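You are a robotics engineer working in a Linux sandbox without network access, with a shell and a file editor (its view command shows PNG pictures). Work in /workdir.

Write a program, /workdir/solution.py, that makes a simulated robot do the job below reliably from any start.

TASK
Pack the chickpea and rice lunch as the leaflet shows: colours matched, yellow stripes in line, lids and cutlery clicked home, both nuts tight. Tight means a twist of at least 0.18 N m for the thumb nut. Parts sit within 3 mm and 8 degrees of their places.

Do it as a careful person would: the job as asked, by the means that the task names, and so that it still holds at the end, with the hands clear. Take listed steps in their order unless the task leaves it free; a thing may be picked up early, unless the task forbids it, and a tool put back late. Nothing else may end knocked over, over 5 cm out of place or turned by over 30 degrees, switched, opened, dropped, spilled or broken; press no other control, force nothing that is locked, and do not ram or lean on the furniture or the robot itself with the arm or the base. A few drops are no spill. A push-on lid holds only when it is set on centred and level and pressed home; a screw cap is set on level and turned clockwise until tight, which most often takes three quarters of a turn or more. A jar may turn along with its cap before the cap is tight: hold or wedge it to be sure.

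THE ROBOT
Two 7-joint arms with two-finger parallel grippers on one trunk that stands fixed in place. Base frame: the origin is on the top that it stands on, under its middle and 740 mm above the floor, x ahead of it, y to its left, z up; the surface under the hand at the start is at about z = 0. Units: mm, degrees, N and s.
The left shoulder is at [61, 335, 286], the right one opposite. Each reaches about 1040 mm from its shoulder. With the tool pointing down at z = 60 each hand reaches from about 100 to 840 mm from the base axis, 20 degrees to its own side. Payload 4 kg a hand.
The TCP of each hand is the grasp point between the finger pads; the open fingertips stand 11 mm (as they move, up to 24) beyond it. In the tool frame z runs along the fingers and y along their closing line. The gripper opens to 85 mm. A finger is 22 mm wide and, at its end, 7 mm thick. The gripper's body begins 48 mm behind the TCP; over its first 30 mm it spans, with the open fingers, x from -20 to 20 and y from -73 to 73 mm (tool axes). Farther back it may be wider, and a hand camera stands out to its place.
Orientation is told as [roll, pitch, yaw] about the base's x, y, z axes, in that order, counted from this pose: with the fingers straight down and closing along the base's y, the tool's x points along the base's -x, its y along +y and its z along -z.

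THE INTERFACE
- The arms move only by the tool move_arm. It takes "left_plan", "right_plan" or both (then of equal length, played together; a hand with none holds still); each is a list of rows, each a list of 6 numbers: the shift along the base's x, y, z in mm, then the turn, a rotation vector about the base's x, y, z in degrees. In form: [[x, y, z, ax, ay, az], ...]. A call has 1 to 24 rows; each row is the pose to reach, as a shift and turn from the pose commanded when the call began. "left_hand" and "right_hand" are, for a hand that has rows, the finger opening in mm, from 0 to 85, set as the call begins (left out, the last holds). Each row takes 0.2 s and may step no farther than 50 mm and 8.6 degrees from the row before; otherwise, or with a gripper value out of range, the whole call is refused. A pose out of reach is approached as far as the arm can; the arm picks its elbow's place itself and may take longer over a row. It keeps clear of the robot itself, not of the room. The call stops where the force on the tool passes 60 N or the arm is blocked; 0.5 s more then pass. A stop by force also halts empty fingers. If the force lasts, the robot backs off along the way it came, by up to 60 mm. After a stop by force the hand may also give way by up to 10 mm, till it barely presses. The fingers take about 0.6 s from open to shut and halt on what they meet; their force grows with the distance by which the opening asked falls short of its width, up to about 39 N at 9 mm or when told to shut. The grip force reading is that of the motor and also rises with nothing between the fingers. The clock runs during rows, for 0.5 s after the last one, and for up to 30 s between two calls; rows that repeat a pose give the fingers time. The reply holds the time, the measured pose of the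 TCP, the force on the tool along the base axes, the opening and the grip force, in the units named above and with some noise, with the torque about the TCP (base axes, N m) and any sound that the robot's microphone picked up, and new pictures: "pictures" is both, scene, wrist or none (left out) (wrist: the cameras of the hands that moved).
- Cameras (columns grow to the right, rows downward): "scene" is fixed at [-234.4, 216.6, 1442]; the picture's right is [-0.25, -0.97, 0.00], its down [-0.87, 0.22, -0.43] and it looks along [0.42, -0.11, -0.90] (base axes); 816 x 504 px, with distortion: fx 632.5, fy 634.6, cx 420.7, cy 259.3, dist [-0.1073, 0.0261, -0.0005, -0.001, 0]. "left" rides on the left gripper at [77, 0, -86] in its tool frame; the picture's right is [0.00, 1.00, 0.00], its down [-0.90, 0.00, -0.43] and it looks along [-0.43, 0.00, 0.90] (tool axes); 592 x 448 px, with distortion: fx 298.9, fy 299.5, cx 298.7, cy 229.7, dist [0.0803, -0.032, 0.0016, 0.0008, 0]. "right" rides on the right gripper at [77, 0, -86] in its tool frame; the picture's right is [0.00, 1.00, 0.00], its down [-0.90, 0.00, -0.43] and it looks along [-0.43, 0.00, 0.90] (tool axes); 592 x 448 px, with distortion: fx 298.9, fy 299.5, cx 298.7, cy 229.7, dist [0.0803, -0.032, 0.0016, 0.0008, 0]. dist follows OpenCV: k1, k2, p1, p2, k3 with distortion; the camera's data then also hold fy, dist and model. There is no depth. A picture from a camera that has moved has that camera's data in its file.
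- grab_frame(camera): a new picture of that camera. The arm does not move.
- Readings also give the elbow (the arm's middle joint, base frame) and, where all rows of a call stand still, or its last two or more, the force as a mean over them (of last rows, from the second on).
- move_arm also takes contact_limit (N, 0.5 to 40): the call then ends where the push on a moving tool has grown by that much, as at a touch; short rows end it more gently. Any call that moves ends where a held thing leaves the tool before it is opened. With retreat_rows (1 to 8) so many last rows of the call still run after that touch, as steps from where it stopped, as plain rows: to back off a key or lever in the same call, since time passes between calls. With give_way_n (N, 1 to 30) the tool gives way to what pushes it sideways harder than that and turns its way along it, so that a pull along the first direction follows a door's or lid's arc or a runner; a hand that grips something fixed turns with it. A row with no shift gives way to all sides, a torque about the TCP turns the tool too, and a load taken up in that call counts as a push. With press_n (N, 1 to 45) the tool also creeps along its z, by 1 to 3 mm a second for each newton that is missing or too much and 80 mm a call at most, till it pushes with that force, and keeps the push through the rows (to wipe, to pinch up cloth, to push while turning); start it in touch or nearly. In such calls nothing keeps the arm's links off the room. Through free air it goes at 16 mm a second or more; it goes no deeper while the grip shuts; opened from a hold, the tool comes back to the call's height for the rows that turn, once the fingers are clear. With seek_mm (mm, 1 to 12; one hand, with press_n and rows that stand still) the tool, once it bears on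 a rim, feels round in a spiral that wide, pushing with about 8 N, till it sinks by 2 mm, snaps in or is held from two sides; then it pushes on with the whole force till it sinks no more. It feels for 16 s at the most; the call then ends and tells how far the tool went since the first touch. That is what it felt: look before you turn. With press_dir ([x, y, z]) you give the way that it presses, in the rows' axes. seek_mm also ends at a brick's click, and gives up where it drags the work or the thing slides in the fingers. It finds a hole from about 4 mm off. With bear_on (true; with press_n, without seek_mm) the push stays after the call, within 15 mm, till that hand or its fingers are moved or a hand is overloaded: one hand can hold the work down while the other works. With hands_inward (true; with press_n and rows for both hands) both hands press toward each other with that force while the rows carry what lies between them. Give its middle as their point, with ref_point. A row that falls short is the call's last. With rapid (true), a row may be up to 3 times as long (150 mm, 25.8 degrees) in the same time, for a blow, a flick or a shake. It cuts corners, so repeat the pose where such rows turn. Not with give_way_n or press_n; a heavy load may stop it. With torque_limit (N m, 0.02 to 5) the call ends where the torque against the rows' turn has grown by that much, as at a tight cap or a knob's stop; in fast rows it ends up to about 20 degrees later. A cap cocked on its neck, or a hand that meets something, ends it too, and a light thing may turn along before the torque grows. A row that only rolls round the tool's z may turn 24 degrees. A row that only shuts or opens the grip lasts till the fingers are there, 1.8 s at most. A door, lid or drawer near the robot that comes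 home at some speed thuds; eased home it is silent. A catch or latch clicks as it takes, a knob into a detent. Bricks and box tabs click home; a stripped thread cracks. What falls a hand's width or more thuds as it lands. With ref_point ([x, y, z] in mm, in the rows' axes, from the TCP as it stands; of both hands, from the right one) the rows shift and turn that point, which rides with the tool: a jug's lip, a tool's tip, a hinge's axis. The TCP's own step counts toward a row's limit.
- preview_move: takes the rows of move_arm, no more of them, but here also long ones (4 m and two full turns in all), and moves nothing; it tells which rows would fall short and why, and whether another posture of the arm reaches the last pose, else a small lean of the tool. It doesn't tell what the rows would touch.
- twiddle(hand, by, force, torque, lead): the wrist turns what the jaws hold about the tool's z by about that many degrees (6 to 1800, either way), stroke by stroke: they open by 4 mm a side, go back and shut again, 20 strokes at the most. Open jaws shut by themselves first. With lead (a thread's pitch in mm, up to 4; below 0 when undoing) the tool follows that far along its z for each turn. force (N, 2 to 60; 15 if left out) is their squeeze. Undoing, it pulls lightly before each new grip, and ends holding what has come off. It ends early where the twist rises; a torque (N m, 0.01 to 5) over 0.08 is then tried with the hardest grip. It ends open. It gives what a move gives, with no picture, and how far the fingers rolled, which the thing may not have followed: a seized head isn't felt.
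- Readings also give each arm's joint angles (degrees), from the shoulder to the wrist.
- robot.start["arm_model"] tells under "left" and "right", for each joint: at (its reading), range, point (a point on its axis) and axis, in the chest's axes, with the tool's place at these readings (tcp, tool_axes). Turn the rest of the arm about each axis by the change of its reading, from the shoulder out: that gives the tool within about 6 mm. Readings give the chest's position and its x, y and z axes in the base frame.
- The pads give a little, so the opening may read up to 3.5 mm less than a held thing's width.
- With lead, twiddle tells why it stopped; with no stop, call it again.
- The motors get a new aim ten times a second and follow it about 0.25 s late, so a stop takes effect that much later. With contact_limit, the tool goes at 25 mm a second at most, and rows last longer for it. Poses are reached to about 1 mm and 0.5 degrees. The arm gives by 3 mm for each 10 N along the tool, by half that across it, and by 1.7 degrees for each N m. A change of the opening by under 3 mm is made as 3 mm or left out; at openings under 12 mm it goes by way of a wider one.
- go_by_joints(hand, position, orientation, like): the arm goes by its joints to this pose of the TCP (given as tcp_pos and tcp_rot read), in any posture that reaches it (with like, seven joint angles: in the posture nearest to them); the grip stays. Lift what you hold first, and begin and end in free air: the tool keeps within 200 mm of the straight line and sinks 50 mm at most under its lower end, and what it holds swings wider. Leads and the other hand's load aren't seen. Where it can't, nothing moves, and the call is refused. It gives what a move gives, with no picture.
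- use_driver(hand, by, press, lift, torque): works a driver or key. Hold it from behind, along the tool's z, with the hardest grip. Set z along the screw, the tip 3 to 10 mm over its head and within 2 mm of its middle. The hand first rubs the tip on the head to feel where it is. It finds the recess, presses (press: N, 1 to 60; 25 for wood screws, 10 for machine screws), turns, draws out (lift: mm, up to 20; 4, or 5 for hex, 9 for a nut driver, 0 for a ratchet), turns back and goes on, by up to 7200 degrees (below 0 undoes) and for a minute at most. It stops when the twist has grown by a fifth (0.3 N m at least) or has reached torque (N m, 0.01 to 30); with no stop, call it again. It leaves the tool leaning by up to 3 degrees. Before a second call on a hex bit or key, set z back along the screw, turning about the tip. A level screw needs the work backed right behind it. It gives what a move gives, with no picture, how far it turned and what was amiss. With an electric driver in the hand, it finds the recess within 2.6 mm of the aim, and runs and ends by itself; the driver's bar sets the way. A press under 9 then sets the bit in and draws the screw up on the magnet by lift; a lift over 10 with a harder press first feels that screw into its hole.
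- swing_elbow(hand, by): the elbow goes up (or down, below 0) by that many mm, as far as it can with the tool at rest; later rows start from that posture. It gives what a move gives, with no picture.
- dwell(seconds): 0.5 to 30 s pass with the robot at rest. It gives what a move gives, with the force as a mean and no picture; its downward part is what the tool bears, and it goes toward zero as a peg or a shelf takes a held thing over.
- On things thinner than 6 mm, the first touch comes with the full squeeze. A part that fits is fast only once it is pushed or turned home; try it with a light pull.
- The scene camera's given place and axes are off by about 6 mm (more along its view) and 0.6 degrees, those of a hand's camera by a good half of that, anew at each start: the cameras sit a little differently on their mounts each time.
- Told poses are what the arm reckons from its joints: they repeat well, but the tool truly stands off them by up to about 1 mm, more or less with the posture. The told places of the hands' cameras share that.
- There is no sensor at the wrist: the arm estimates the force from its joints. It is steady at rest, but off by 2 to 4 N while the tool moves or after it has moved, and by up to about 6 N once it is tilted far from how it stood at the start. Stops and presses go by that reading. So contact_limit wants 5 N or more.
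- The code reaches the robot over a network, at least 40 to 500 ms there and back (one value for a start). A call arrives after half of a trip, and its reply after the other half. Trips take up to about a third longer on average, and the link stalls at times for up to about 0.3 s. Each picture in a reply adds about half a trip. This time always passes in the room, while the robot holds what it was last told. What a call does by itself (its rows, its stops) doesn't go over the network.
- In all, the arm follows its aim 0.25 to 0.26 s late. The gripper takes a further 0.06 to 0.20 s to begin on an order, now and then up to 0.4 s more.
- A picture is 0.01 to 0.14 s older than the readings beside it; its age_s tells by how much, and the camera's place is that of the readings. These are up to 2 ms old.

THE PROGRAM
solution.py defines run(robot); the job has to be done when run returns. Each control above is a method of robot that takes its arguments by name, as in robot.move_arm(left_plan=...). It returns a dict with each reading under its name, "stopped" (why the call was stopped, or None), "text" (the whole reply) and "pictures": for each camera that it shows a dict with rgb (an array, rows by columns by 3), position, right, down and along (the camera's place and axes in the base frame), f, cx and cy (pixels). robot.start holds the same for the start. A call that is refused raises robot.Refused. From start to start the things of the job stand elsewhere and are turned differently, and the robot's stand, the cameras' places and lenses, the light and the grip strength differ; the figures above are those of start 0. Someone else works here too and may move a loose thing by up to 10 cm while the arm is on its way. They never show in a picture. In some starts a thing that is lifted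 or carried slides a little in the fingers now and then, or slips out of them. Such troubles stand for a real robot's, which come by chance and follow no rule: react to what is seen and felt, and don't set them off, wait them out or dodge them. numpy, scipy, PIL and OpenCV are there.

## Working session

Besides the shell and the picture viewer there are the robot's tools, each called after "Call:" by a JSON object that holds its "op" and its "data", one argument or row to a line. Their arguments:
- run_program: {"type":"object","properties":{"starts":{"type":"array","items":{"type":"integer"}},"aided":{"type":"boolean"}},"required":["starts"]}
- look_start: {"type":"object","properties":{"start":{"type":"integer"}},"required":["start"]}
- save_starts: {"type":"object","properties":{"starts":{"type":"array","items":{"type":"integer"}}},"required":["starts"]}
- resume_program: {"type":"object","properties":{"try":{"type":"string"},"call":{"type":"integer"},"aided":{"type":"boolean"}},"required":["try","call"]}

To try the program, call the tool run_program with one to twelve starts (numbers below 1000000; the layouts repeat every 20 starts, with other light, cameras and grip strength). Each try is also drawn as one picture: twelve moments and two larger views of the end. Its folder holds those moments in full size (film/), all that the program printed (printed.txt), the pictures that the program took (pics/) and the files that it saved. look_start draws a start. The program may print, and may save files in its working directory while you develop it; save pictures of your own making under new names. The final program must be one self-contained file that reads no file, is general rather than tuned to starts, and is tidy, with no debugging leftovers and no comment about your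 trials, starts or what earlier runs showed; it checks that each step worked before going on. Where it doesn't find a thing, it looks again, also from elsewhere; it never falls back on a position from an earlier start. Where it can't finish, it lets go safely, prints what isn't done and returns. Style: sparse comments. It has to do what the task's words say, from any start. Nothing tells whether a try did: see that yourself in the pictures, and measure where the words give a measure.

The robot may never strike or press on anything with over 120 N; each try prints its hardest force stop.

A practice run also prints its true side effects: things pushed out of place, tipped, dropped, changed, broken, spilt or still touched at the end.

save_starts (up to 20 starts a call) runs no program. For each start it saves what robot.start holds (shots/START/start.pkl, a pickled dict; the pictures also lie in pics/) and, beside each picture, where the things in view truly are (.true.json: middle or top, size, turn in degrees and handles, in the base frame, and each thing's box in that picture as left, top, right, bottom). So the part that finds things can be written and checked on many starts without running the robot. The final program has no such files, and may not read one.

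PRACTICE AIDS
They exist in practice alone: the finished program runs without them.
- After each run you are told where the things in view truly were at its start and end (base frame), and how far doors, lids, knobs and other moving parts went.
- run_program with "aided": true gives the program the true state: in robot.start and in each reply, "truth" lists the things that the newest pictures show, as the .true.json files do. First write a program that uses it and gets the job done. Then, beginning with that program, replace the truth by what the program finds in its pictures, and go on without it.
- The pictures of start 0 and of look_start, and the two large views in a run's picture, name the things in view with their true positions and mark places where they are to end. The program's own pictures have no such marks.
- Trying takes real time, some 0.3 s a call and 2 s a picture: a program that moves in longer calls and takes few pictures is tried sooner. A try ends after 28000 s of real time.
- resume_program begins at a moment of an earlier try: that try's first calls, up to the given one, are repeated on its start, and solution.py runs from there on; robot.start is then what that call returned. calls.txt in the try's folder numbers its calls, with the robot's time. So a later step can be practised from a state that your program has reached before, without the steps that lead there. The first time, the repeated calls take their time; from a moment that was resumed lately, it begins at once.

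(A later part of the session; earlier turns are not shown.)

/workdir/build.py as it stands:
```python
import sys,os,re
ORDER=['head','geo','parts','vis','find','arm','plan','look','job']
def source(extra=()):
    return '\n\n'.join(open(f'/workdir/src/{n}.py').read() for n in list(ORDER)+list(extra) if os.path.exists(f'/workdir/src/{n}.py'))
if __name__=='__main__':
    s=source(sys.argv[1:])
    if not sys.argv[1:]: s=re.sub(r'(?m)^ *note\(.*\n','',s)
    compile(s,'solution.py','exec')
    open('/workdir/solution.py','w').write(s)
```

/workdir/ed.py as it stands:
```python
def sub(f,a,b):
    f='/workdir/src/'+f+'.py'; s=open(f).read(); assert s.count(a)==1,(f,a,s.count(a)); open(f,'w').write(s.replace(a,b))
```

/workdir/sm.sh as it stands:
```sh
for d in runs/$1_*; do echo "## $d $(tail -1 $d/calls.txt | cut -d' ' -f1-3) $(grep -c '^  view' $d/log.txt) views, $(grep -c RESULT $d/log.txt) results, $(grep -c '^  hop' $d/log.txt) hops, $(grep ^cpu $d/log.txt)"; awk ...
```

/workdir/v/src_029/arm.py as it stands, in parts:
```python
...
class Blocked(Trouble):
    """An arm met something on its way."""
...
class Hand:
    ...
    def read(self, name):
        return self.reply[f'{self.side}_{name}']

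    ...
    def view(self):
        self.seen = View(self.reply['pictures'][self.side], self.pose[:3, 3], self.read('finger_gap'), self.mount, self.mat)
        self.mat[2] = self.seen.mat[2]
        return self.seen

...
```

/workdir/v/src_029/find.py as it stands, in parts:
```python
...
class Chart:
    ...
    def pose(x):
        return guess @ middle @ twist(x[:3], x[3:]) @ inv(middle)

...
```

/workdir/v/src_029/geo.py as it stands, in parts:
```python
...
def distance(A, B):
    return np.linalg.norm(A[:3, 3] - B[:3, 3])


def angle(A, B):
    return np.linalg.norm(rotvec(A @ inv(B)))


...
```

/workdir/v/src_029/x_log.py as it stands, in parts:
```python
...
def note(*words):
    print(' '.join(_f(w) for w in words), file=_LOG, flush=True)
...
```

Call:
{"op": "run_program", "data": {
  "starts": [95,96,97,98,99,100,101,102,113]
}}

```text
start 95: the program ran to its end; ended at 1318 s after 704 calls; force stops 0; side effects: none; picture: runs/029_start95/film.png
truly, at the start (base frame, mm): deep lunch tier middle [473.0, 60.0, 70.0], turned -90.0 degrees; rice tub middle [355.0, 444.0, 29.0], turned -164.0 degrees; chickpea tub middle [186.0, 138.0, 29.0], turned -170.0 degrees; shallow lunch tier middle [475.0, 360.0, 28.0], turned -90.0 degrees; cilantro pot middle [373.0, -270.0, 21.0], turned 8.0 degrees; lemon pot middle [292.0, -390.0, 19.0], turned -171.0 degrees; yogurt pot middle [368.0, -370.0, 21.0], turned -150.0 degrees; chili pot middle [194.0, -394.0, 18.0], turned 97.0 degrees; lunch box cover middle [475.0, -240.0, 24.0], turned -90.0 degrees; rice tub lid middle [338.0, 176.0, 12.0], turned -70.0 degrees; chickpea tub lid middle [305.0, 273.0, 12.0], turned -92.0 degrees; green pot cap middle [193.0, -76.0, 12.0],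 turned -87.0 degrees; yellow pot cap middle [175.0, -260.0, 9.0], turned 5.0 degrees; blue pot cap middle [268.0, -160.0, 12.0], turned -125.0 degrees; orange pot cap middle [186.0, -183.0, 11.0], turned 109.0 degrees; lunch spoon middle [319.0, 20.0, 12.0], turned 173.0 degrees
truly, at the end (base frame, mm): deep lunch tier middle [473.0, 62.0, 70.0], turned -90.0 degrees; shallow lunch tier middle [473.0, 62.0, 90.0], turned -90.0 degrees; lunch box cover middle [472.0, 62.0, 130.0], turned -90.0 degrees; lunch spoon middle [436.0, 62.0, 123.0], turned -90.0 degrees; lunch fork middle [508.0, 62.0, 123.0], turned -90.0 degrees; thumb nut middle [473.0, 168.0, 127.0], turned 50.0 degrees; thumb nut middle [473.0, -44.0, 127.0], turned -24.0 degrees; address label middle [220.0, -692.0, 75.0], turned -90.0 degrees; chickpea carton middle [48.0, -742.0, 21.0], turned 0.0 degrees; label feeder middle [246.0, -693.0, 38.0], turned -90.0 degrees; brown carton left wall middle [115.0, -907.0, 9.0], turned to 2.0 degrees (shut 90.0, open 0.0); rice box middle [48.0, -643.0, 20.0], turned 3.0 degrees; brown carton left bottom flap middle [25.0, -907.0, 9.0], turned to 0.0 degrees (shut 90.0, open 0.0); brown carton left top flap middle [205.0, -907.0, 9.0], turned to 0.0 degrees (shut 90.0, open 0.0); brown carton middle [115.0, -943.0, 2.0], turned -90.0 degrees; brown carton front bottom flap middle [21.0, -943.0, 2.0], turned to 0.0 degrees (shut 90.0, open 0.0)
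truly, parts that move: brown carton left wall turns from 90 (shut) to 0 (open) degrees: 2 at the start, 2 to 2 on the way, 2 at the end; brown carton left bottom flap turns from 90 (shut) to 0 (open) degrees: 0 at the start, 0 to 0 on the way, 0 at the end; brown carton left top flap turns from 90 (shut) to 0 (open) degrees: 0 at the start, 0 to 0 on the way, 0 at the end; brown carton front bottom flap turns from 90 (shut) to 0 (open) degrees: 0 at the start, 0 to 0 on the way, 0 at the end
The lunch is packed.

start 96: the program ran to its end; ended at 1506 s after 807 calls; force stops 0; side effects: none; picture: runs/029_start96/film.png
truly, at the start (base frame, mm): deep lunch tier middle [473.0, 110.0, 70.0], turned -90.0 degrees; chickpea tub middle [184.0, 411.0, 28.0], turned 153.0 degrees; shallow lunch tier middle [501.0, 362.0, 28.0], turned -42.0 degrees; cilantro pot middle [350.0, -233.0, 21.0], turned -15.0 degrees; lemon pot middle [375.0, -3.0, 21.0], turned -70.0 degrees; yogurt pot middle [193.0, -169.0, 21.0], turned -84.0 degrees; chili pot middle [369.0, 156.0, 21.0], turned -109.0 degrees; lunch box cover middle [475.0, -190.0, 24.0], turned -90.0 degrees; rice tub lid middle [305.0, 235.0, 12.0], turned -92.0 degrees; chickpea tub lid middle [305.0, 323.0, 12.0], turned -92.0 degrees; green pot cap middle [370.0, 85.0, 12.0], turned -153.0 degrees; yellow pot cap middle [238.0, -337.0, 10.0], turned 58.0 degrees; blue pot cap middle [187.0, 103.0, 11.0], turned -59.0 degrees; orange pot cap middle [260.0, -201.0, 12.0], turned -90.0 degrees; lunch spoon middle [309.0, -102.0, 12.0], turned -124.0 degrees; lunch fork middle [191.0, -58.0, 12.0], turned -108.0 degrees
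truly, at the end (base frame, mm): deep lunch tier middle [473.0, 112.0, 70.0], turned -91.0 degrees; shallow lunch tier middle [473.0, 112.0, 90.0], turned -90.0 degrees; lunch box cover middle [472.0, 112.0, 130.0], turned -91.0 degrees; lunch spoon middle [436.0, 114.0, 123.0], turned -91.0 degrees; lunch fork middle [508.0, 113.0, 123.0], turned -91.0 degrees; thumb nut middle [472.0, 6.0, 127.0], turned 156.0 degrees; thumb nut middle [474.0, 218.0, 127.0], turned 39.0 degrees; leaflet middle [-190.0, 833.0, 363.0], turned -179.0 degrees; address label middle [220.0, -642.0, 75.0], turned -90.0 degrees; chickpea carton middle [48.0, -692.0, 21.0], turned 0.0 degrees; brown carton left wall middle [115.0, -857.0, 9.0], turned to 2.0 degrees (shut 90.0, open 0.0); brown carton left bottom flap middle [25.0, -857.0, 9.0], turned to 0.0 degrees (shut 90.0, open 0.0); brown carton left top flap middle [205.0, -857.0, 9.0], turned to 0.0 degrees (shut 90.0, open 0.0); brown carton front bottom flap middle [21.0, -893.0, 2.0], turned to 0.0 degrees (shut 90.0, open 0.0); label feeder middle [246.0, -643.0, 38.0], turned -90.0 degrees; brown carton front top flap middle [209.0, -893.0, 2.0], turned to 0.0 degrees (shut 90.0, open 0.0)
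truly, parts that move: brown carton left wall turns from 90 (shut) to 0 (open) degrees: 2 at the start, 2 to 2 on the way, 2 at the end; brown carton left bottom flap turns from 90 (shut) to 0 (open) degrees: 0 at the start, 0 to 0 on the way, 0 at the end; brown carton left top flap turns from 90 (shut) to 0 (open) degrees: 0 at the start, 0 to 0 on the way, 0 at the end; brown carton front bottom flap turns from 90 (shut) to 0 (open) degrees: 0 at the start, 0 to 0 on the way, 0 at the end; brown carton front top flap turns from 90 (shut) to 0 (open) degrees: 0 at the start, 0 to 0 on the way, 0 at the end
the spoon slipped out of the fingers; trying again
The lunch is packed.

start 97: the program ran to its end; ended at 1694 s after 719 calls; force stops 0; side effects: none; picture: runs/029_start97/film.png
truly, at the start (base frame, mm): deep lunch tier middle [463.0, 182.0, 70.0], turned -88.0 degrees; rice tub middle [267.0, 606.0, 29.0], turned -4.0 degrees; chickpea tub middle [287.0, 477.0, 29.0], turned -86.0 degrees; shallow lunch tier middle [463.0, 520.0, 28.0], turned 90.0 degrees; cilantro pot middle [358.0, -200.0, 21.0], turned 16.0 degrees; lemon pot middle [239.0, 102.0, 21.0], turned -30.0 degrees; yogurt pot middle [414.0, -304.0, 15.0], turned 140.0 degrees; chili pot middle [178.0, -55.0, 19.0], turned 79.0 degrees; lunch box cover middle [473.0, -118.0, 24.0], turned -88.0 degrees; rice tub lid middle [292.0, 302.0, 12.0], turned -90.0 degrees; chickpea tub lid middle [290.0, 390.0, 12.0], turned -90.0 degrees; green pot cap middle [255.0, 21.0, 12.0], turned -88.0 degrees; yellow pot cap middle [271.0, -243.0, 12.0], turned 25.0 degrees; blue pot cap middle [251.0, -139.0, 12.0], turned -1.0 degrees; orange pot cap middle [323.0, -51.0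, 12.0], turned -113.0 degrees; lunch spoon middle [189.0, 188.0, 12.0], turned -144.0 degrees
truly, at the end (base frame, mm): deep lunch tier middle [464.0, 182.0, 70.0], turned -88.0 degrees; shallow lunch tier middle [464.0, 182.0, 90.0], turned -88.0 degrees; lunch box cover middle [464.0, 182.0, 130.0], turned -88.0 degrees; lunch spoon middle [428.0, 182.0, 123.0], turned -88.0 degrees; lunch fork middle [500.0, 184.0, 123.0], turned -88.0 degrees; thumb nut middle [460.0, 288.0, 127.0], turned 162.0 degrees; thumb nut middle [467.0, 76.0, 127.0], turned -101.0 degrees; leaflet middle [-150.0, 876.0, 363.0], turned -179.0 degrees; brown carton left wall middle [115.0, -807.0, 9.0], turned to 2.0 degrees (shut 90.0, open 0.0); brown carton left bottom flap middle [25.0, -807.0, 9.0], turned to 0.0 degrees (shut 90.0, open 0.0); address label middle [220.0, -592.0, 75.0], turned -90.0 degrees; brown carton front bottom flap middle [21.0, -843.0, 2.0], turned to 0.0 degrees (shut 90.0, open 0.0); brown carton left top flap middle [205.0, -807.0, 9.0], turned to 0.0 degrees (shut 90.0, open 0.0); chickpea carton middle [48.0, -643.0, 21.0], turned 0.0 degrees; brown carton front top flap middle [209.0, -843.0, 2.0], turned to 0.0 degrees (shut 90.0, open 0.0); label feeder middle [246.0, -593.0, 38.0], turned -90.0 degrees
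truly, parts that move: brown carton left wall turns from 90 (shut) to 0 (open) degrees: 2 at the start, 2 to 2 on the way, 2 at the end; brown carton left bottom flap turns from 90 (shut) to 0 (open) degrees: 0 at the start, 0 to 0 on the way, 0 at the end; brown carton front bottom flap turns from 90 (shut) to 0 (open) degrees: 0 at the start, 0 to 0 on the way, 0 at the end; brown carton left top flap turns from 90 (shut) to 0 (open) degrees: 0 at the start, 0 to 0 on the way, 0 at the end; brown carton front top flap turns from 90 (shut) to 0 (open) degrees: 0 at the start, 0 to 0 on the way, 0 at the end
The lunch is packed.

start 98: the program ran to its end; ended at 1449 s after 734 calls; force stops 0; side effects: none; picture: runs/029_start98/film.png
truly, at the start (base frame, mm): deep lunch tier middle [473.0, 160.0, 70.0], turned -90.0 degrees; chickpea tub middle [305.0, 460.0, 29.0], turned -88.0 degrees; shallow lunch tier middle [522.0, 476.0, 28.0], turned -38.0 degrees; cilantro pot middle [194.0, 35.0, 21.0], turned 165.0 degrees; lemon pot middle [380.0, 53.0, 21.0], turned -174.0 degrees; yogurt pot middle [210.0, -305.0, 15.0], turned -145.0 degrees; chili pot middle [175.0, -71.0, 18.0], turned -108.0 degrees; lunch box cover middle [475.0, -140.0, 24.0], turned -90.0 degrees; rice tub lid middle [325.0, 289.0, 12.0], turned 70.0 degrees; chickpea tub lid middle [179.0, 337.0, 11.0], turned 64.0 degrees; green pot cap middle [257.0, 30.0, 12.0], turned -99.0 degrees; yellow pot cap middle [295.0, -296.0, 9.0], turned 168.0 degrees; blue pot cap middle [181.0, 152.0, 10.0], turned -130.0 degrees; orange pot cap middle [370.0, -192.0, 12.0], turned 80.0 degrees; lunch spoon middle [255.0, 141.0, 12.0], turned -90.0 degrees; lunch fork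 middle [315.0, 141.0, 12.0], turned -90.0 degrees
truly, at the end (base frame, mm): deep lunch tier middle [474.0, 161.0, 70.0], turned -90.0 degrees; shallow lunch tier middle [473.0, 162.0, 90.0], turned -90.0 degrees; lunch box cover middle [474.0, 161.0, 130.0], turned -91.0 degrees; lunch spoon middle [438.0, 162.0, 123.0], turned -91.0 degrees; lunch fork middle [510.0, 161.0, 123.0], turned -91.0 degrees; thumb nut middle [474.0, 267.0, 127.0], turned 75.0 degrees; thumb nut middle [473.0, 55.0, 127.0], turned -113.0 degrees; leaflet middle [-173.0, 878.0, 363.0], turned 180.0 degrees; brown carton left wall middle [115.0, -807.0, 9.0], turned to 2.0 degrees (shut 90.0, open 0.0); brown carton left bottom flap middle [25.0, -807.0, 9.0], turned to 0.0 degrees (shut 90.0, open 0.0); brown carton middle [115.0, -843.0, 2.0], turned -90.0 degrees; address label middle [220.0, -592.0, 75.0], turned -90.0 degrees; brown carton front bottom flap middle [21.0, -843.0, 2.0], turned to 0.0 degrees (shut 90.0, open 0.0); brown carton left top flap middle [205.0, -807.0, 9.0], turned to 0.0 degrees (shut 90.0, open 0.0); chickpea carton middle [48.0, -643.0, 21.0], turned 0.0 degrees; brown carton front top flap middle [209.0, -843.0, 2.0], turned to 0.0 degrees (shut 90.0, open 0.0)
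truly, parts that move: brown carton left wall turns from 90 (shut) to 0 (open) degrees: 2 at the start, 2 to 2 on the way, 2 at the end; brown carton left bottom flap turns from 90 (shut) to 0 (open) degrees: 0 at the start, 0 to 0 on the way, 0 at the end; brown carton front bottom flap turns from 90 (shut) to 0 (open) degrees: 0 at the start, 0 to 0 on the way, 0 at the end; brown carton left top flap turns from 90 (shut) to 0 (open) degrees: 0 at the start, 0 to 0 on the way, 0 at the end; brown carton front top flap turns from 90 (shut) to 0 (open) degrees: 0 at the start, 0 to 0 on the way, 0 at the end
The lunch is packed.

start 99: the program ran to its end; ended at 1546 s after 775 calls; force stops 0; side effects: none; picture: runs/029_start99/film.png
truly, at the start (base frame, mm): deep lunch tier middle [468.0, 100.0, 70.0], turned -90.0 degrees; rice tub middle [341.0, 503.0, 29.0], turned -136.0 degrees; chickpea tub middle [172.0, 501.0, 28.0], turned -162.0 degrees; shallow lunch tier middle [540.0, 391.0, 28.0], turned 46.0 degrees; cilantro pot middle [192.0, -48.0, 21.0], turned -46.0 degrees; lemon pot middle [261.0, -196.0, 21.0], turned 137.0 degrees; yogurt pot middle [181.0, -170.0, 20.0], turned 1.0 degrees; chili pot middle [344.0, -286.0, 21.0], turned 130.0 degrees; lunch box cover middle [473.0, -200.0, 24.0], turned -90.0 degrees; rice tub lid middle [304.0, 187.0, 12.0], turned 168.0 degrees; chickpea tub lid middle [179.0, 184.0, 11.0], turned 3.0 degrees; green pot cap middle [180.0, -394.0, 6.0], turned 94.0 degrees; yellow pot cap middle [270.0, -276.0, 12.0], turned 55.0 degrees; blue pot cap middle [293.0, -70.0, 12.0], turned 115.0 degrees; orange pot cap middle [331.0, -203.0, 12.0], turned 95.0 degrees; lunch spoon middle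 [210.0, 52.0, 12.0], turned 19.0 degrees
truly, at the end (base frame, mm): deep lunch tier middle [469.0, 102.0, 70.0], turned -90.0 degrees; shallow lunch tier middle [469.0, 102.0, 90.0], turned -90.0 degrees; lunch box cover middle [469.0, 102.0, 130.0], turned -90.0 degrees; lunch spoon middle [433.0, 102.0, 123.0], turned -90.0 degrees; lunch fork middle [505.0, 103.0, 123.0], turned -90.0 degrees; thumb nut middle [469.0, -4.0, 127.0], turned 173.0 degrees; thumb nut middle [468.0, 208.0, 127.0], turned -177.0 degrees; leaflet middle [-150.0, 773.0, 363.0], turned 180.0 degrees; address label middle [220.0, -692.0, 75.0], turned -90.0 degrees; chickpea carton middle [48.0, -742.0, 21.0], turned 0.0 degrees; label feeder middle [246.0, -693.0, 38.0], turned -90.0 degrees; brown carton left wall middle [115.0, -907.0, 9.0], turned to 2.0 degrees (shut 90.0, open 0.0); rice box middle [48.0, -643.0, 20.0], turned 3.0 degrees; brown carton left bottom flap middle [25.0, -907.0, 9.0], turned to 0.0 degrees (shut 90.0, open 0.0); brown carton left top flap middle [205.0, -907.0, 9.0], turned to 0.0 degrees (shut 90.0, open 0.0); brown carton front bottom flap middle [21.0, -943.0, 2.0], turned to 0.0 degrees (shut 90.0, open 0.0)
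truly, parts that move: brown carton left wall turns from 90 (shut) to 0 (open) degrees: 2 at the start, 2 to 2 on the way, 2 at the end; brown carton left bottom flap turns from 90 (shut) to 0 (open) degrees: 0 at the start, 0 to 0 on the way, 0 at the end; brown carton left top flap turns from 90 (shut) to 0 (open) degrees: 0 at the start, 0 to 0 on the way, 0 at the end; brown carton front bottom flap turns from 90 (shut) to 0 (open) degrees: 0 at the start, 0 to 0 on the way, 0 at the end
the white lid slipped out of the fingers; trying again
the fingers met something at the orange pot; trying again
the green cap is not where it was; trying again
The lunch is packed.

start 100: the program ran to its end; ended at 1482 s after 782 calls; force stops 0; side effects: none; picture: runs/029_start100/film.png
truly, at the start (base frame, mm): deep lunch tier middle [473.0, 60.0, 70.0], turned -90.0 degrees; rice tub middle [333.0, 495.0, 29.0], turned -30.0 degrees; chickpea tub middle [536.0, 249.0, 29.0], turned 96.0 degrees; shallow lunch tier middle [535.0, 394.0, 28.0], turned -166.0 degrees; cilantro pot middle [380.0, -239.0, 21.0], turned 98.0 degrees; lemon pot middle [321.0, -27.0, 21.0], turned 116.0 degrees; yogurt pot middle [369.0, -338.0, 21.0], turned -103.0 degrees; chili pot middle [375.0, 99.0, 21.0], turned 12.0 degrees; lunch box cover middle [475.0, -240.0, 24.0], turned -90.0 degrees; rice tub lid middle [202.0, 119.0, 12.0], turned 46.0 degrees; chickpea tub lid middle [218.0, 320.0, 12.0], turned -121.0 degrees; green pot cap middle [276.0, -160.0, 12.0], turned 37.0 degrees; yellow pot cap middle [178.0, -234.0, 10.0], turned 119.0 degrees; blue pot cap middle [281.0, -397.0, 9.0], turned 151.0 degrees; orange pot cap middle [183.0, -133.0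, 10.0], turned -23.0 degrees; lunch spoon middle [210.0, -7.0, 12.0], turned 165.0 degrees
truly, at the end (base frame, mm): deep lunch tier middle [475.0, 61.0, 70.0], turned -91.0 degrees; shallow lunch tier middle [475.0, 61.0, 90.0], turned -91.0 degrees; lunch box cover middle [475.0, 61.0, 130.0], turned -91.0 degrees; lunch spoon middle [439.0, 62.0, 123.0], turned -91.0 degrees; lunch fork middle [511.0, 61.0, 123.0], turned -91.0 degrees; thumb nut middle [473.0, -45.0, 127.0], turned 96.0 degrees; thumb nut middle [476.0, 167.0, 127.0], turned 106.0 degrees; leaflet middle [-150.0, 773.0, 363.0], turned 180.0 degrees; address label middle [220.0, -692.0, 75.0], turned -90.0 degrees; chickpea carton middle [48.0, -742.0, 21.0], turned 0.0 degrees; brown carton left wall middle [115.0, -907.0, 9.0], turned to 2.0 degrees (shut 90.0, open 0.0); label feeder middle [246.0, -693.0, 38.0], turned -90.0 degrees; rice box middle [48.0, -643.0, 20.0], turned 3.0 degrees; brown carton left bottom flap middle [25.0, -907.0, 9.0], turned to 0.0 degrees (shut 90.0, open 0.0); brown carton left top flap middle [205.0, -907.0, 9.0], turned to 0.0 degrees (shut 90.0, open 0.0); brown carton middle [115.0, -943.0, 2.0], turned -90.0 degrees
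truly, parts that move: brown carton left wall turns from 90 (shut) to 0 (open) degrees: 2 at the start, 2 to 2 on the way, 2 at the end; brown carton left bottom flap turns from 90 (shut) to 0 (open) degrees: 0 at the start, 0 to 0 on the way, 0 at the end; brown carton left top flap turns from 90 (shut) to 0 (open) degrees: 0 at the start, 0 to 0 on the way, 0 at the end
the green pot is not between the fingers; trying again
The lunch is packed.

start 101: the program ran to its end; ended at 1488 s after 716 calls; force stops 0; side effects: none; picture: runs/029_start101/film.png
truly, at the start (base frame, mm): deep lunch tier middle [473.0, 160.0, 70.0], turned -90.0 degrees; chickpea tub middle [237.0, 468.0, 29.0], turned -83.0 degrees; shallow lunch tier middle [549.0, 442.0, 28.0], turned -6.0 degrees; cilantro pot middle [260.0, -62.0, 21.0], turned -76.0 degrees; lemon pot middle [284.0, 270.0, 21.0], turned 123.0 degrees; yogurt pot middle [177.0, -68.0, 19.0], turned -69.0 degrees; chili pot middle [276.0, -171.0, 21.0], turned 41.0 degrees; lunch box cover middle [473.0, -154.0, 24.0], turned -90.0 degrees; rice tub lid middle [197.0, 85.0, 12.0], turned -87.0 degrees; chickpea tub lid middle [305.0, 373.0, 12.0], turned -92.0 degrees; green pot cap middle [364.0, 156.0, 12.0], turned -91.0 degrees; yellow pot cap middle [207.0, -135.0, 12.0], turned 165.0 degrees; blue pot cap middle [194.0, 16.0, 12.0], turned -173.0 degrees; orange pot cap middle [339.0, -244.0, 12.0], turned 34.0 degrees; lunch spoon middle [208.0, 178.0, 12.0], turned 7.0 degrees; lunch fork middle [315.0, 141.0, 12.0], turned -90.0 degrees
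truly, at the end (base frame, mm): deep lunch tier middle [474.0, 161.0, 70.0], turned -90.0 degrees; shallow lunch tier middle [475.0, 160.0, 90.0], turned -90.0 degrees; lunch box cover middle [475.0, 161.0, 130.0], turned -90.0 degrees; lunch spoon middle [439.0, 161.0, 123.0], turned -90.0 degrees; lunch fork middle [511.0, 161.0, 123.0], turned -90.0 degrees; thumb nut middle [474.0, 55.0, 127.0], turned 162.0 degrees; thumb nut middle [474.0, 267.0, 127.0], turned -156.0 degrees; leaflet middle [-168.0, 877.0, 363.0], turned 180.0 degrees; brown carton left wall middle [115.0, -807.0, 9.0], turned to 2.0 degrees (shut 90.0, open 0.0); brown carton left bottom flap middle [25.0, -807.0, 9.0], turned to 0.0 degrees (shut 90.0, open 0.0); address label middle [220.0, -592.0, 75.0], turned -90.0 degrees; brown carton front bottom flap middle [21.0, -843.0, 2.0], turned to 0.0 degrees (shut 90.0, open 0.0); brown carton left top flap middle [205.0, -807.0, 9.0], turned to 0.0 degrees (shut 90.0, open 0.0); chickpea carton middle [48.0, -643.0, 21.0], turned 0.0 degrees; brown carton front top flap middle [209.0, -843.0, 2.0], turned to 0.0 degrees (shut 90.0, open 0.0); label feeder middle [246.0, -593.0, 38.0], turned -90.0 degrees
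truly, parts that move: brown carton left wall turns from 90 (shut) to 0 (open) degrees: 2 at the start, 2 to 2 on the way, 2 at the end; brown carton left bottom flap turns from 90 (shut) to 0 (open) degrees: 0 at the start, 0 to 0 on the way, 0 at the end; brown carton front bottom flap turns from 90 (shut) to 0 (open) degrees: 0 at the start, 0 to 0 on the way, 0 at the end; brown carton left top flap turns from 90 (shut) to 0 (open) degrees: 0 at the start, 0 to 0 on the way, 0 at the end; brown carton front top flap turns from 90 (shut) to 0 (open) degrees: 0 at the start, 0 to 0 on the way, 0 at the end
the fingers met something at the white tub; trying again
The lunch is packed.

start 102: the program ran to its end; ended at 1561 s after 749 calls; force stops 0; side effects: none; picture: runs/029_start102/film.png
truly, at the start (base frame, mm): deep lunch tier middle [473.0, 160.0, 70.0], turned -90.0 degrees; rice tub middle [342.0, 559.0, 29.0], turned -124.0 degrees; chickpea tub middle [195.0, 458.0, 29.0], turned 15.0 degrees; shallow lunch tier middle [499.0, 439.0, 28.0], turned -99.0 degrees; cilantro pot middle [359.0, -62.0, 21.0], turned 23.0 degrees; lemon pot middle [367.0, 141.0, 21.0], turned 82.0 degrees; yogurt pot middle [278.0, -135.0, 21.0], turned 153.0 degrees; chili pot middle [275.0, -293.0, 18.0], turned 86.0 degrees; lunch box cover middle [475.0, -140.0, 24.0], turned -90.0 degrees; rice tub lid middle [187.0, 354.0, 12.0], turned 90.0 degrees; chickpea tub lid middle [242.0, 268.0, 12.0], turned -106.0 degrees; green pot cap middle [178.0, -198.0, 10.0], turned -149.0 degrees; yellow pot cap middle [337.0, -249.0, 12.0], turned -25.0 degrees; blue pot cap middle [198.0, -275.0, 10.0], turned 153.0 degrees; orange pot cap middle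 [264.0, -11.0, 12.0], turned 9.0 degrees; lunch spoon middle [220.0, 183.0, 12.0], turned -168.0 degrees
truly, at the end (base frame, mm): deep lunch tier middle [475.0, 162.0, 70.0], turned -90.0 degrees; shallow lunch tier middle [475.0, 162.0, 90.0], turned -90.0 degrees; lunch box cover middle [474.0, 161.0, 130.0], turned -90.0 degrees; lunch spoon middle [438.0, 162.0, 123.0], turned -90.0 degrees; lunch fork middle [510.0, 162.0, 123.0], turned -90.0 degrees; thumb nut middle [475.0, 268.0, 127.0], turned 66.0 degrees; thumb nut middle [475.0, 56.0, 127.0], turned 109.0 degrees; leaflet middle [-150.0, 877.0, 363.0], turned -179.0 degrees; brown carton left wall middle [115.0, -807.0, 9.0], turned to 2.0 degrees (shut 90.0, open 0.0); brown carton left bottom flap middle [25.0, -807.0, 9.0], turned to 0.0 degrees (shut 90.0, open 0.0); address label middle [220.0, -592.0, 75.0], turned -90.0 degrees; brown carton front bottom flap middle [21.0, -843.0, 2.0], turned to 0.0 degrees (shut 90.0, open 0.0); brown carton left top flap middle [205.0, -807.0, 9.0], turned to 0.0 degrees (shut 90.0, open 0.0); chickpea carton middle [48.0, -643.0, 21.0], turned 0.0 degrees; brown carton front top flap middle [209.0, -843.0, 2.0], turned to 0.0 degrees (shut 90.0, open 0.0); label feeder middle [246.0, -593.0, 38.0], turned -90.0 degrees
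truly, parts that move: brown carton left wall turns from 90 (shut) to 0 (open) degrees: 2 at the start, 2 to 2 on the way, 2 at the end; brown carton left bottom flap turns from 90 (shut) to 0 (open) degrees: 0 at the start, 0 to 0 on the way, 0 at the end; brown carton front bottom flap turns from 90 (shut) to 0 (open) degrees: 0 at the start, 0 to 0 on the way, 0 at the end; brown carton left top flap turns from 90 (shut) to 0 (open) degrees: 0 at the start, 0 to 0 on the way, 0 at the end; brown carton front top flap turns from 90 (shut) to 0 (open) degrees: 0 at the start, 0 to 0 on the way, 0 at the end
the left arm did not get through; trying again
the orange cap slipped out of the fingers; trying again
the nut slipped out of the fingers; trying again
The lunch is packed.

start 113: the program ran to its end; ended at 1688 s after 726 calls; force stops 0; side effects: none; picture: runs/029_start113/film.png
truly, at the start (base frame, mm): deep lunch tier middle [473.0, 160.0, 70.0], turned -90.0 degrees; rice tub middle [328.0, 602.0, 29.0], turned 53.0 degrees; chickpea tub middle [305.0, 460.0, 29.0], turned -88.0 degrees; shallow lunch tier middle [547.0, 458.0, 28.0], turned 7.0 degrees; cilantro pot middle [281.0, 34.0, 21.0], turned 36.0 degrees; lemon pot middle [343.0, -148.0, 21.0], turned -58.0 degrees; yogurt pot middle [173.0, -190.0, 18.0], turned -143.0 degrees; chili pot middle [375.0, -69.0, 21.0], turned -136.0 degrees; lunch box cover middle [475.0, -140.0, 24.0], turned -90.0 degrees; rice tub lid middle [179.0, 227.0, 11.0], turned -87.0 degrees; chickpea tub lid middle [305.0, 373.0, 12.0], turned -92.0 degrees; green pot cap middle [192.0, -64.0, 12.0], turned 47.0 degrees; yellow pot cap middle [463.0, -304.0, 6.0], turned -7.0 degrees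; blue pot cap middle [313.0, -297.0, 9.0], turned -103.0 degrees; orange pot cap middle [231.0, -267.0, 12.0], turned -21.0 degrees; lunch spoon middle [182.0, 58.0, 9.0], turned -93.0 degrees
truly, at the end (base frame, mm): deep lunch tier middle [475.0, 160.0, 70.0], turned -90.0 degrees; shallow lunch tier middle [475.0, 160.0, 90.0], turned -90.0 degrees; lunch box cover middle [475.0, 160.0, 130.0], turned -90.0 degrees; lunch spoon middle [439.0, 160.0, 123.0], turned -90.0 degrees; lunch fork middle [511.0, 160.0, 123.0], turned -90.0 degrees; thumb nut middle [475.0, 54.0, 127.0], turned -153.0 degrees; thumb nut middle [474.0, 266.0, 127.0], turned -100.0 degrees; brown carton left wall middle [115.0, -807.0, 9.0], turned to 2.0 degrees (shut 90.0, open 0.0); brown carton left bottom flap middle [25.0, -807.0, 9.0], turned to 0.0 degrees (shut 90.0, open 0.0); address label middle [220.0, -592.0, 75.0], turned -90.0 degrees; brown carton front bottom flap middle [21.0, -843.0, 2.0], turned to 0.0 degrees (shut 90.0, open 0.0); brown carton left top flap middle [205.0, -807.0, 9.0], turned to 0.0 degrees (shut 90.0, open 0.0); chickpea carton middle [48.0, -643.0, 21.0], turned 0.0 degrees; brown carton front top flap middle [209.0, -843.0, 2.0], turned to 0.0 degrees (shut 90.0, open 0.0); label feeder middle [246.0, -593.0, 38.0], turned -90.0 degrees; brown carton back wall middle [115.0, -1012.0, 12.0], turned to 178.0 degrees (shut 90.0, open 0.0)
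truly, parts that move: brown carton left wall turns from 90 (shut) to 0 (open) degrees: 2 at the start, 2 to 2 on the way, 2 at the end; brown carton left bottom flap turns from 90 (shut) to 0 (open) degrees: 0 at the start, 0 to 0 on the way, 0 at the end; brown carton front bottom flap turns from 90 (shut) to 0 (open) degrees: 0 at the start, 0 to 0 on the way, 0 at the end; brown carton left top flap turns from 90 (shut) to 0 (open) degrees: 0 at the start, 0 to 0 on the way, 0 at the end; brown carton front top flap turns from 90 (shut) to 0 (open) degrees: 0 at the start, 0 to 0 on the way, 0 at the end; brown carton back wall turns from 90 (shut) to 0 (open) degrees: 178 at the start, 178 to 178 on the way, 178 at the end
the shallow is not where it was; trying again
the grip missed the spoon; trying again
The lunch is packed.
```

```bash
cd /workdir; cmp solution.py v/sol_029.py && echo same; ls runs/029_start102; head -5 runs/029_start102/calls.txt; cat runs/029_start102/printed.txt; ls runs/029_start102/pics | wc -l; ls runs/029_start102/pics | head -5; grep -v 'move_arm$\|preview_move$' runs/029_start102/calls.txt | head -20
```

```text
same
calls.txt
film
film.png
pics
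printed.txt
solution.py
1 1.1 s move_arm
2 5.2 s go_by_joints
3 10.8 s move_arm
4 12.5 s move_arm
5 13.9 s move_arm
the left arm did not get through; trying again
the orange cap slipped out of the fingers; trying again
the nut slipped out of the fingers; trying again
The lunch is packed.
354
000_left.json
000_left.png
000_right.json
000_right.png
000_scene.json
2 5.2 s go_by_joints
6 18.2 s go_by_joints
76 192.8 s swing_elbow
127 280.9 s swing_elbow
351 699.9 s swing_elbow
514 1018.1 s swing_elbow
650 1301.2 s twiddle
653 1314.7 s twiddle
656 1328.4 s twiddle
659 1349.4 s twiddle
662 1354.4 s swing_elbow
669 1372.8 s twiddle
672 1386.3 s twiddle
675 1400.1 s twiddle
678 1419.1 s twiddle
681 1424.7 s swing_elbow
688 1445.4 s twiddle
719 1496.2 s swing_elbow
```

View /workdir/runs/029_start102/film.png

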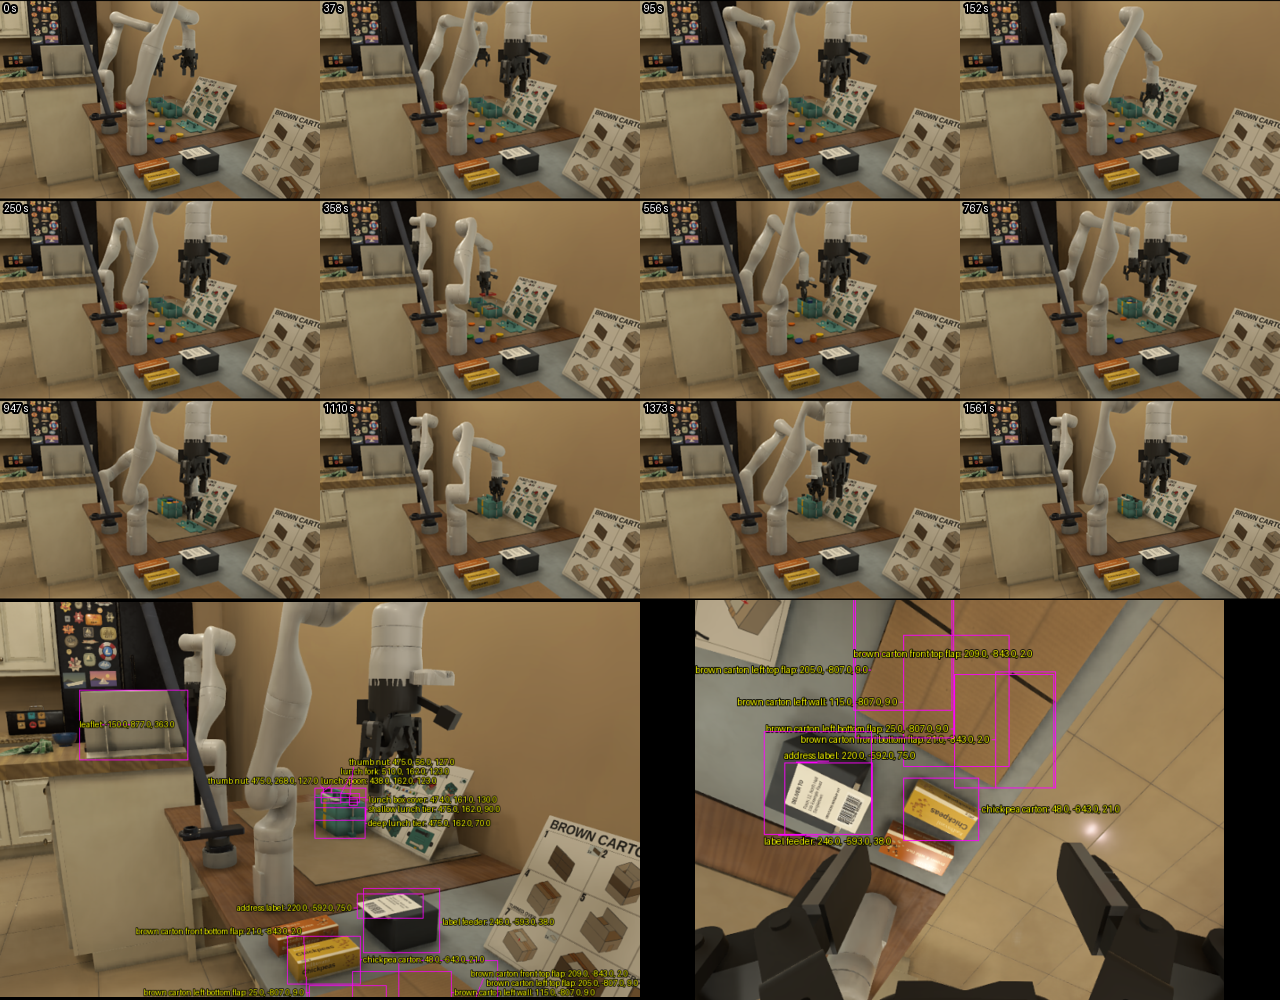

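```bash
cd /workdir; python3 - <<'E'
from ed import sub
sub('arm','''            self.aim = self.pose
            raise Blocked(''','''            note('blocked', stopped, self.aim, self.pose, distance(self.pose, self.aim), angle(self.pose, self.aim), self.read('joint angles'), self.read('force'))
            self.aim = self.pose
            raise Blocked(''')
sub('job','''        if stopped and hand.pose[2, 3] > pose[2, 3] + 5.5:
''','''        if stopped and hand.pose[2, 3] > pose[2, 3] + 5.5:
            note('met', pose, hand.pose, hand.read('force'), hand.view() and '')
''')
E
sed -i 's/TROUBLE|FAULT|/TROUBLE|FAULT|^blocked|^met|/' sm.sh; python3 build.py x_log
```

```text
(no output)
```

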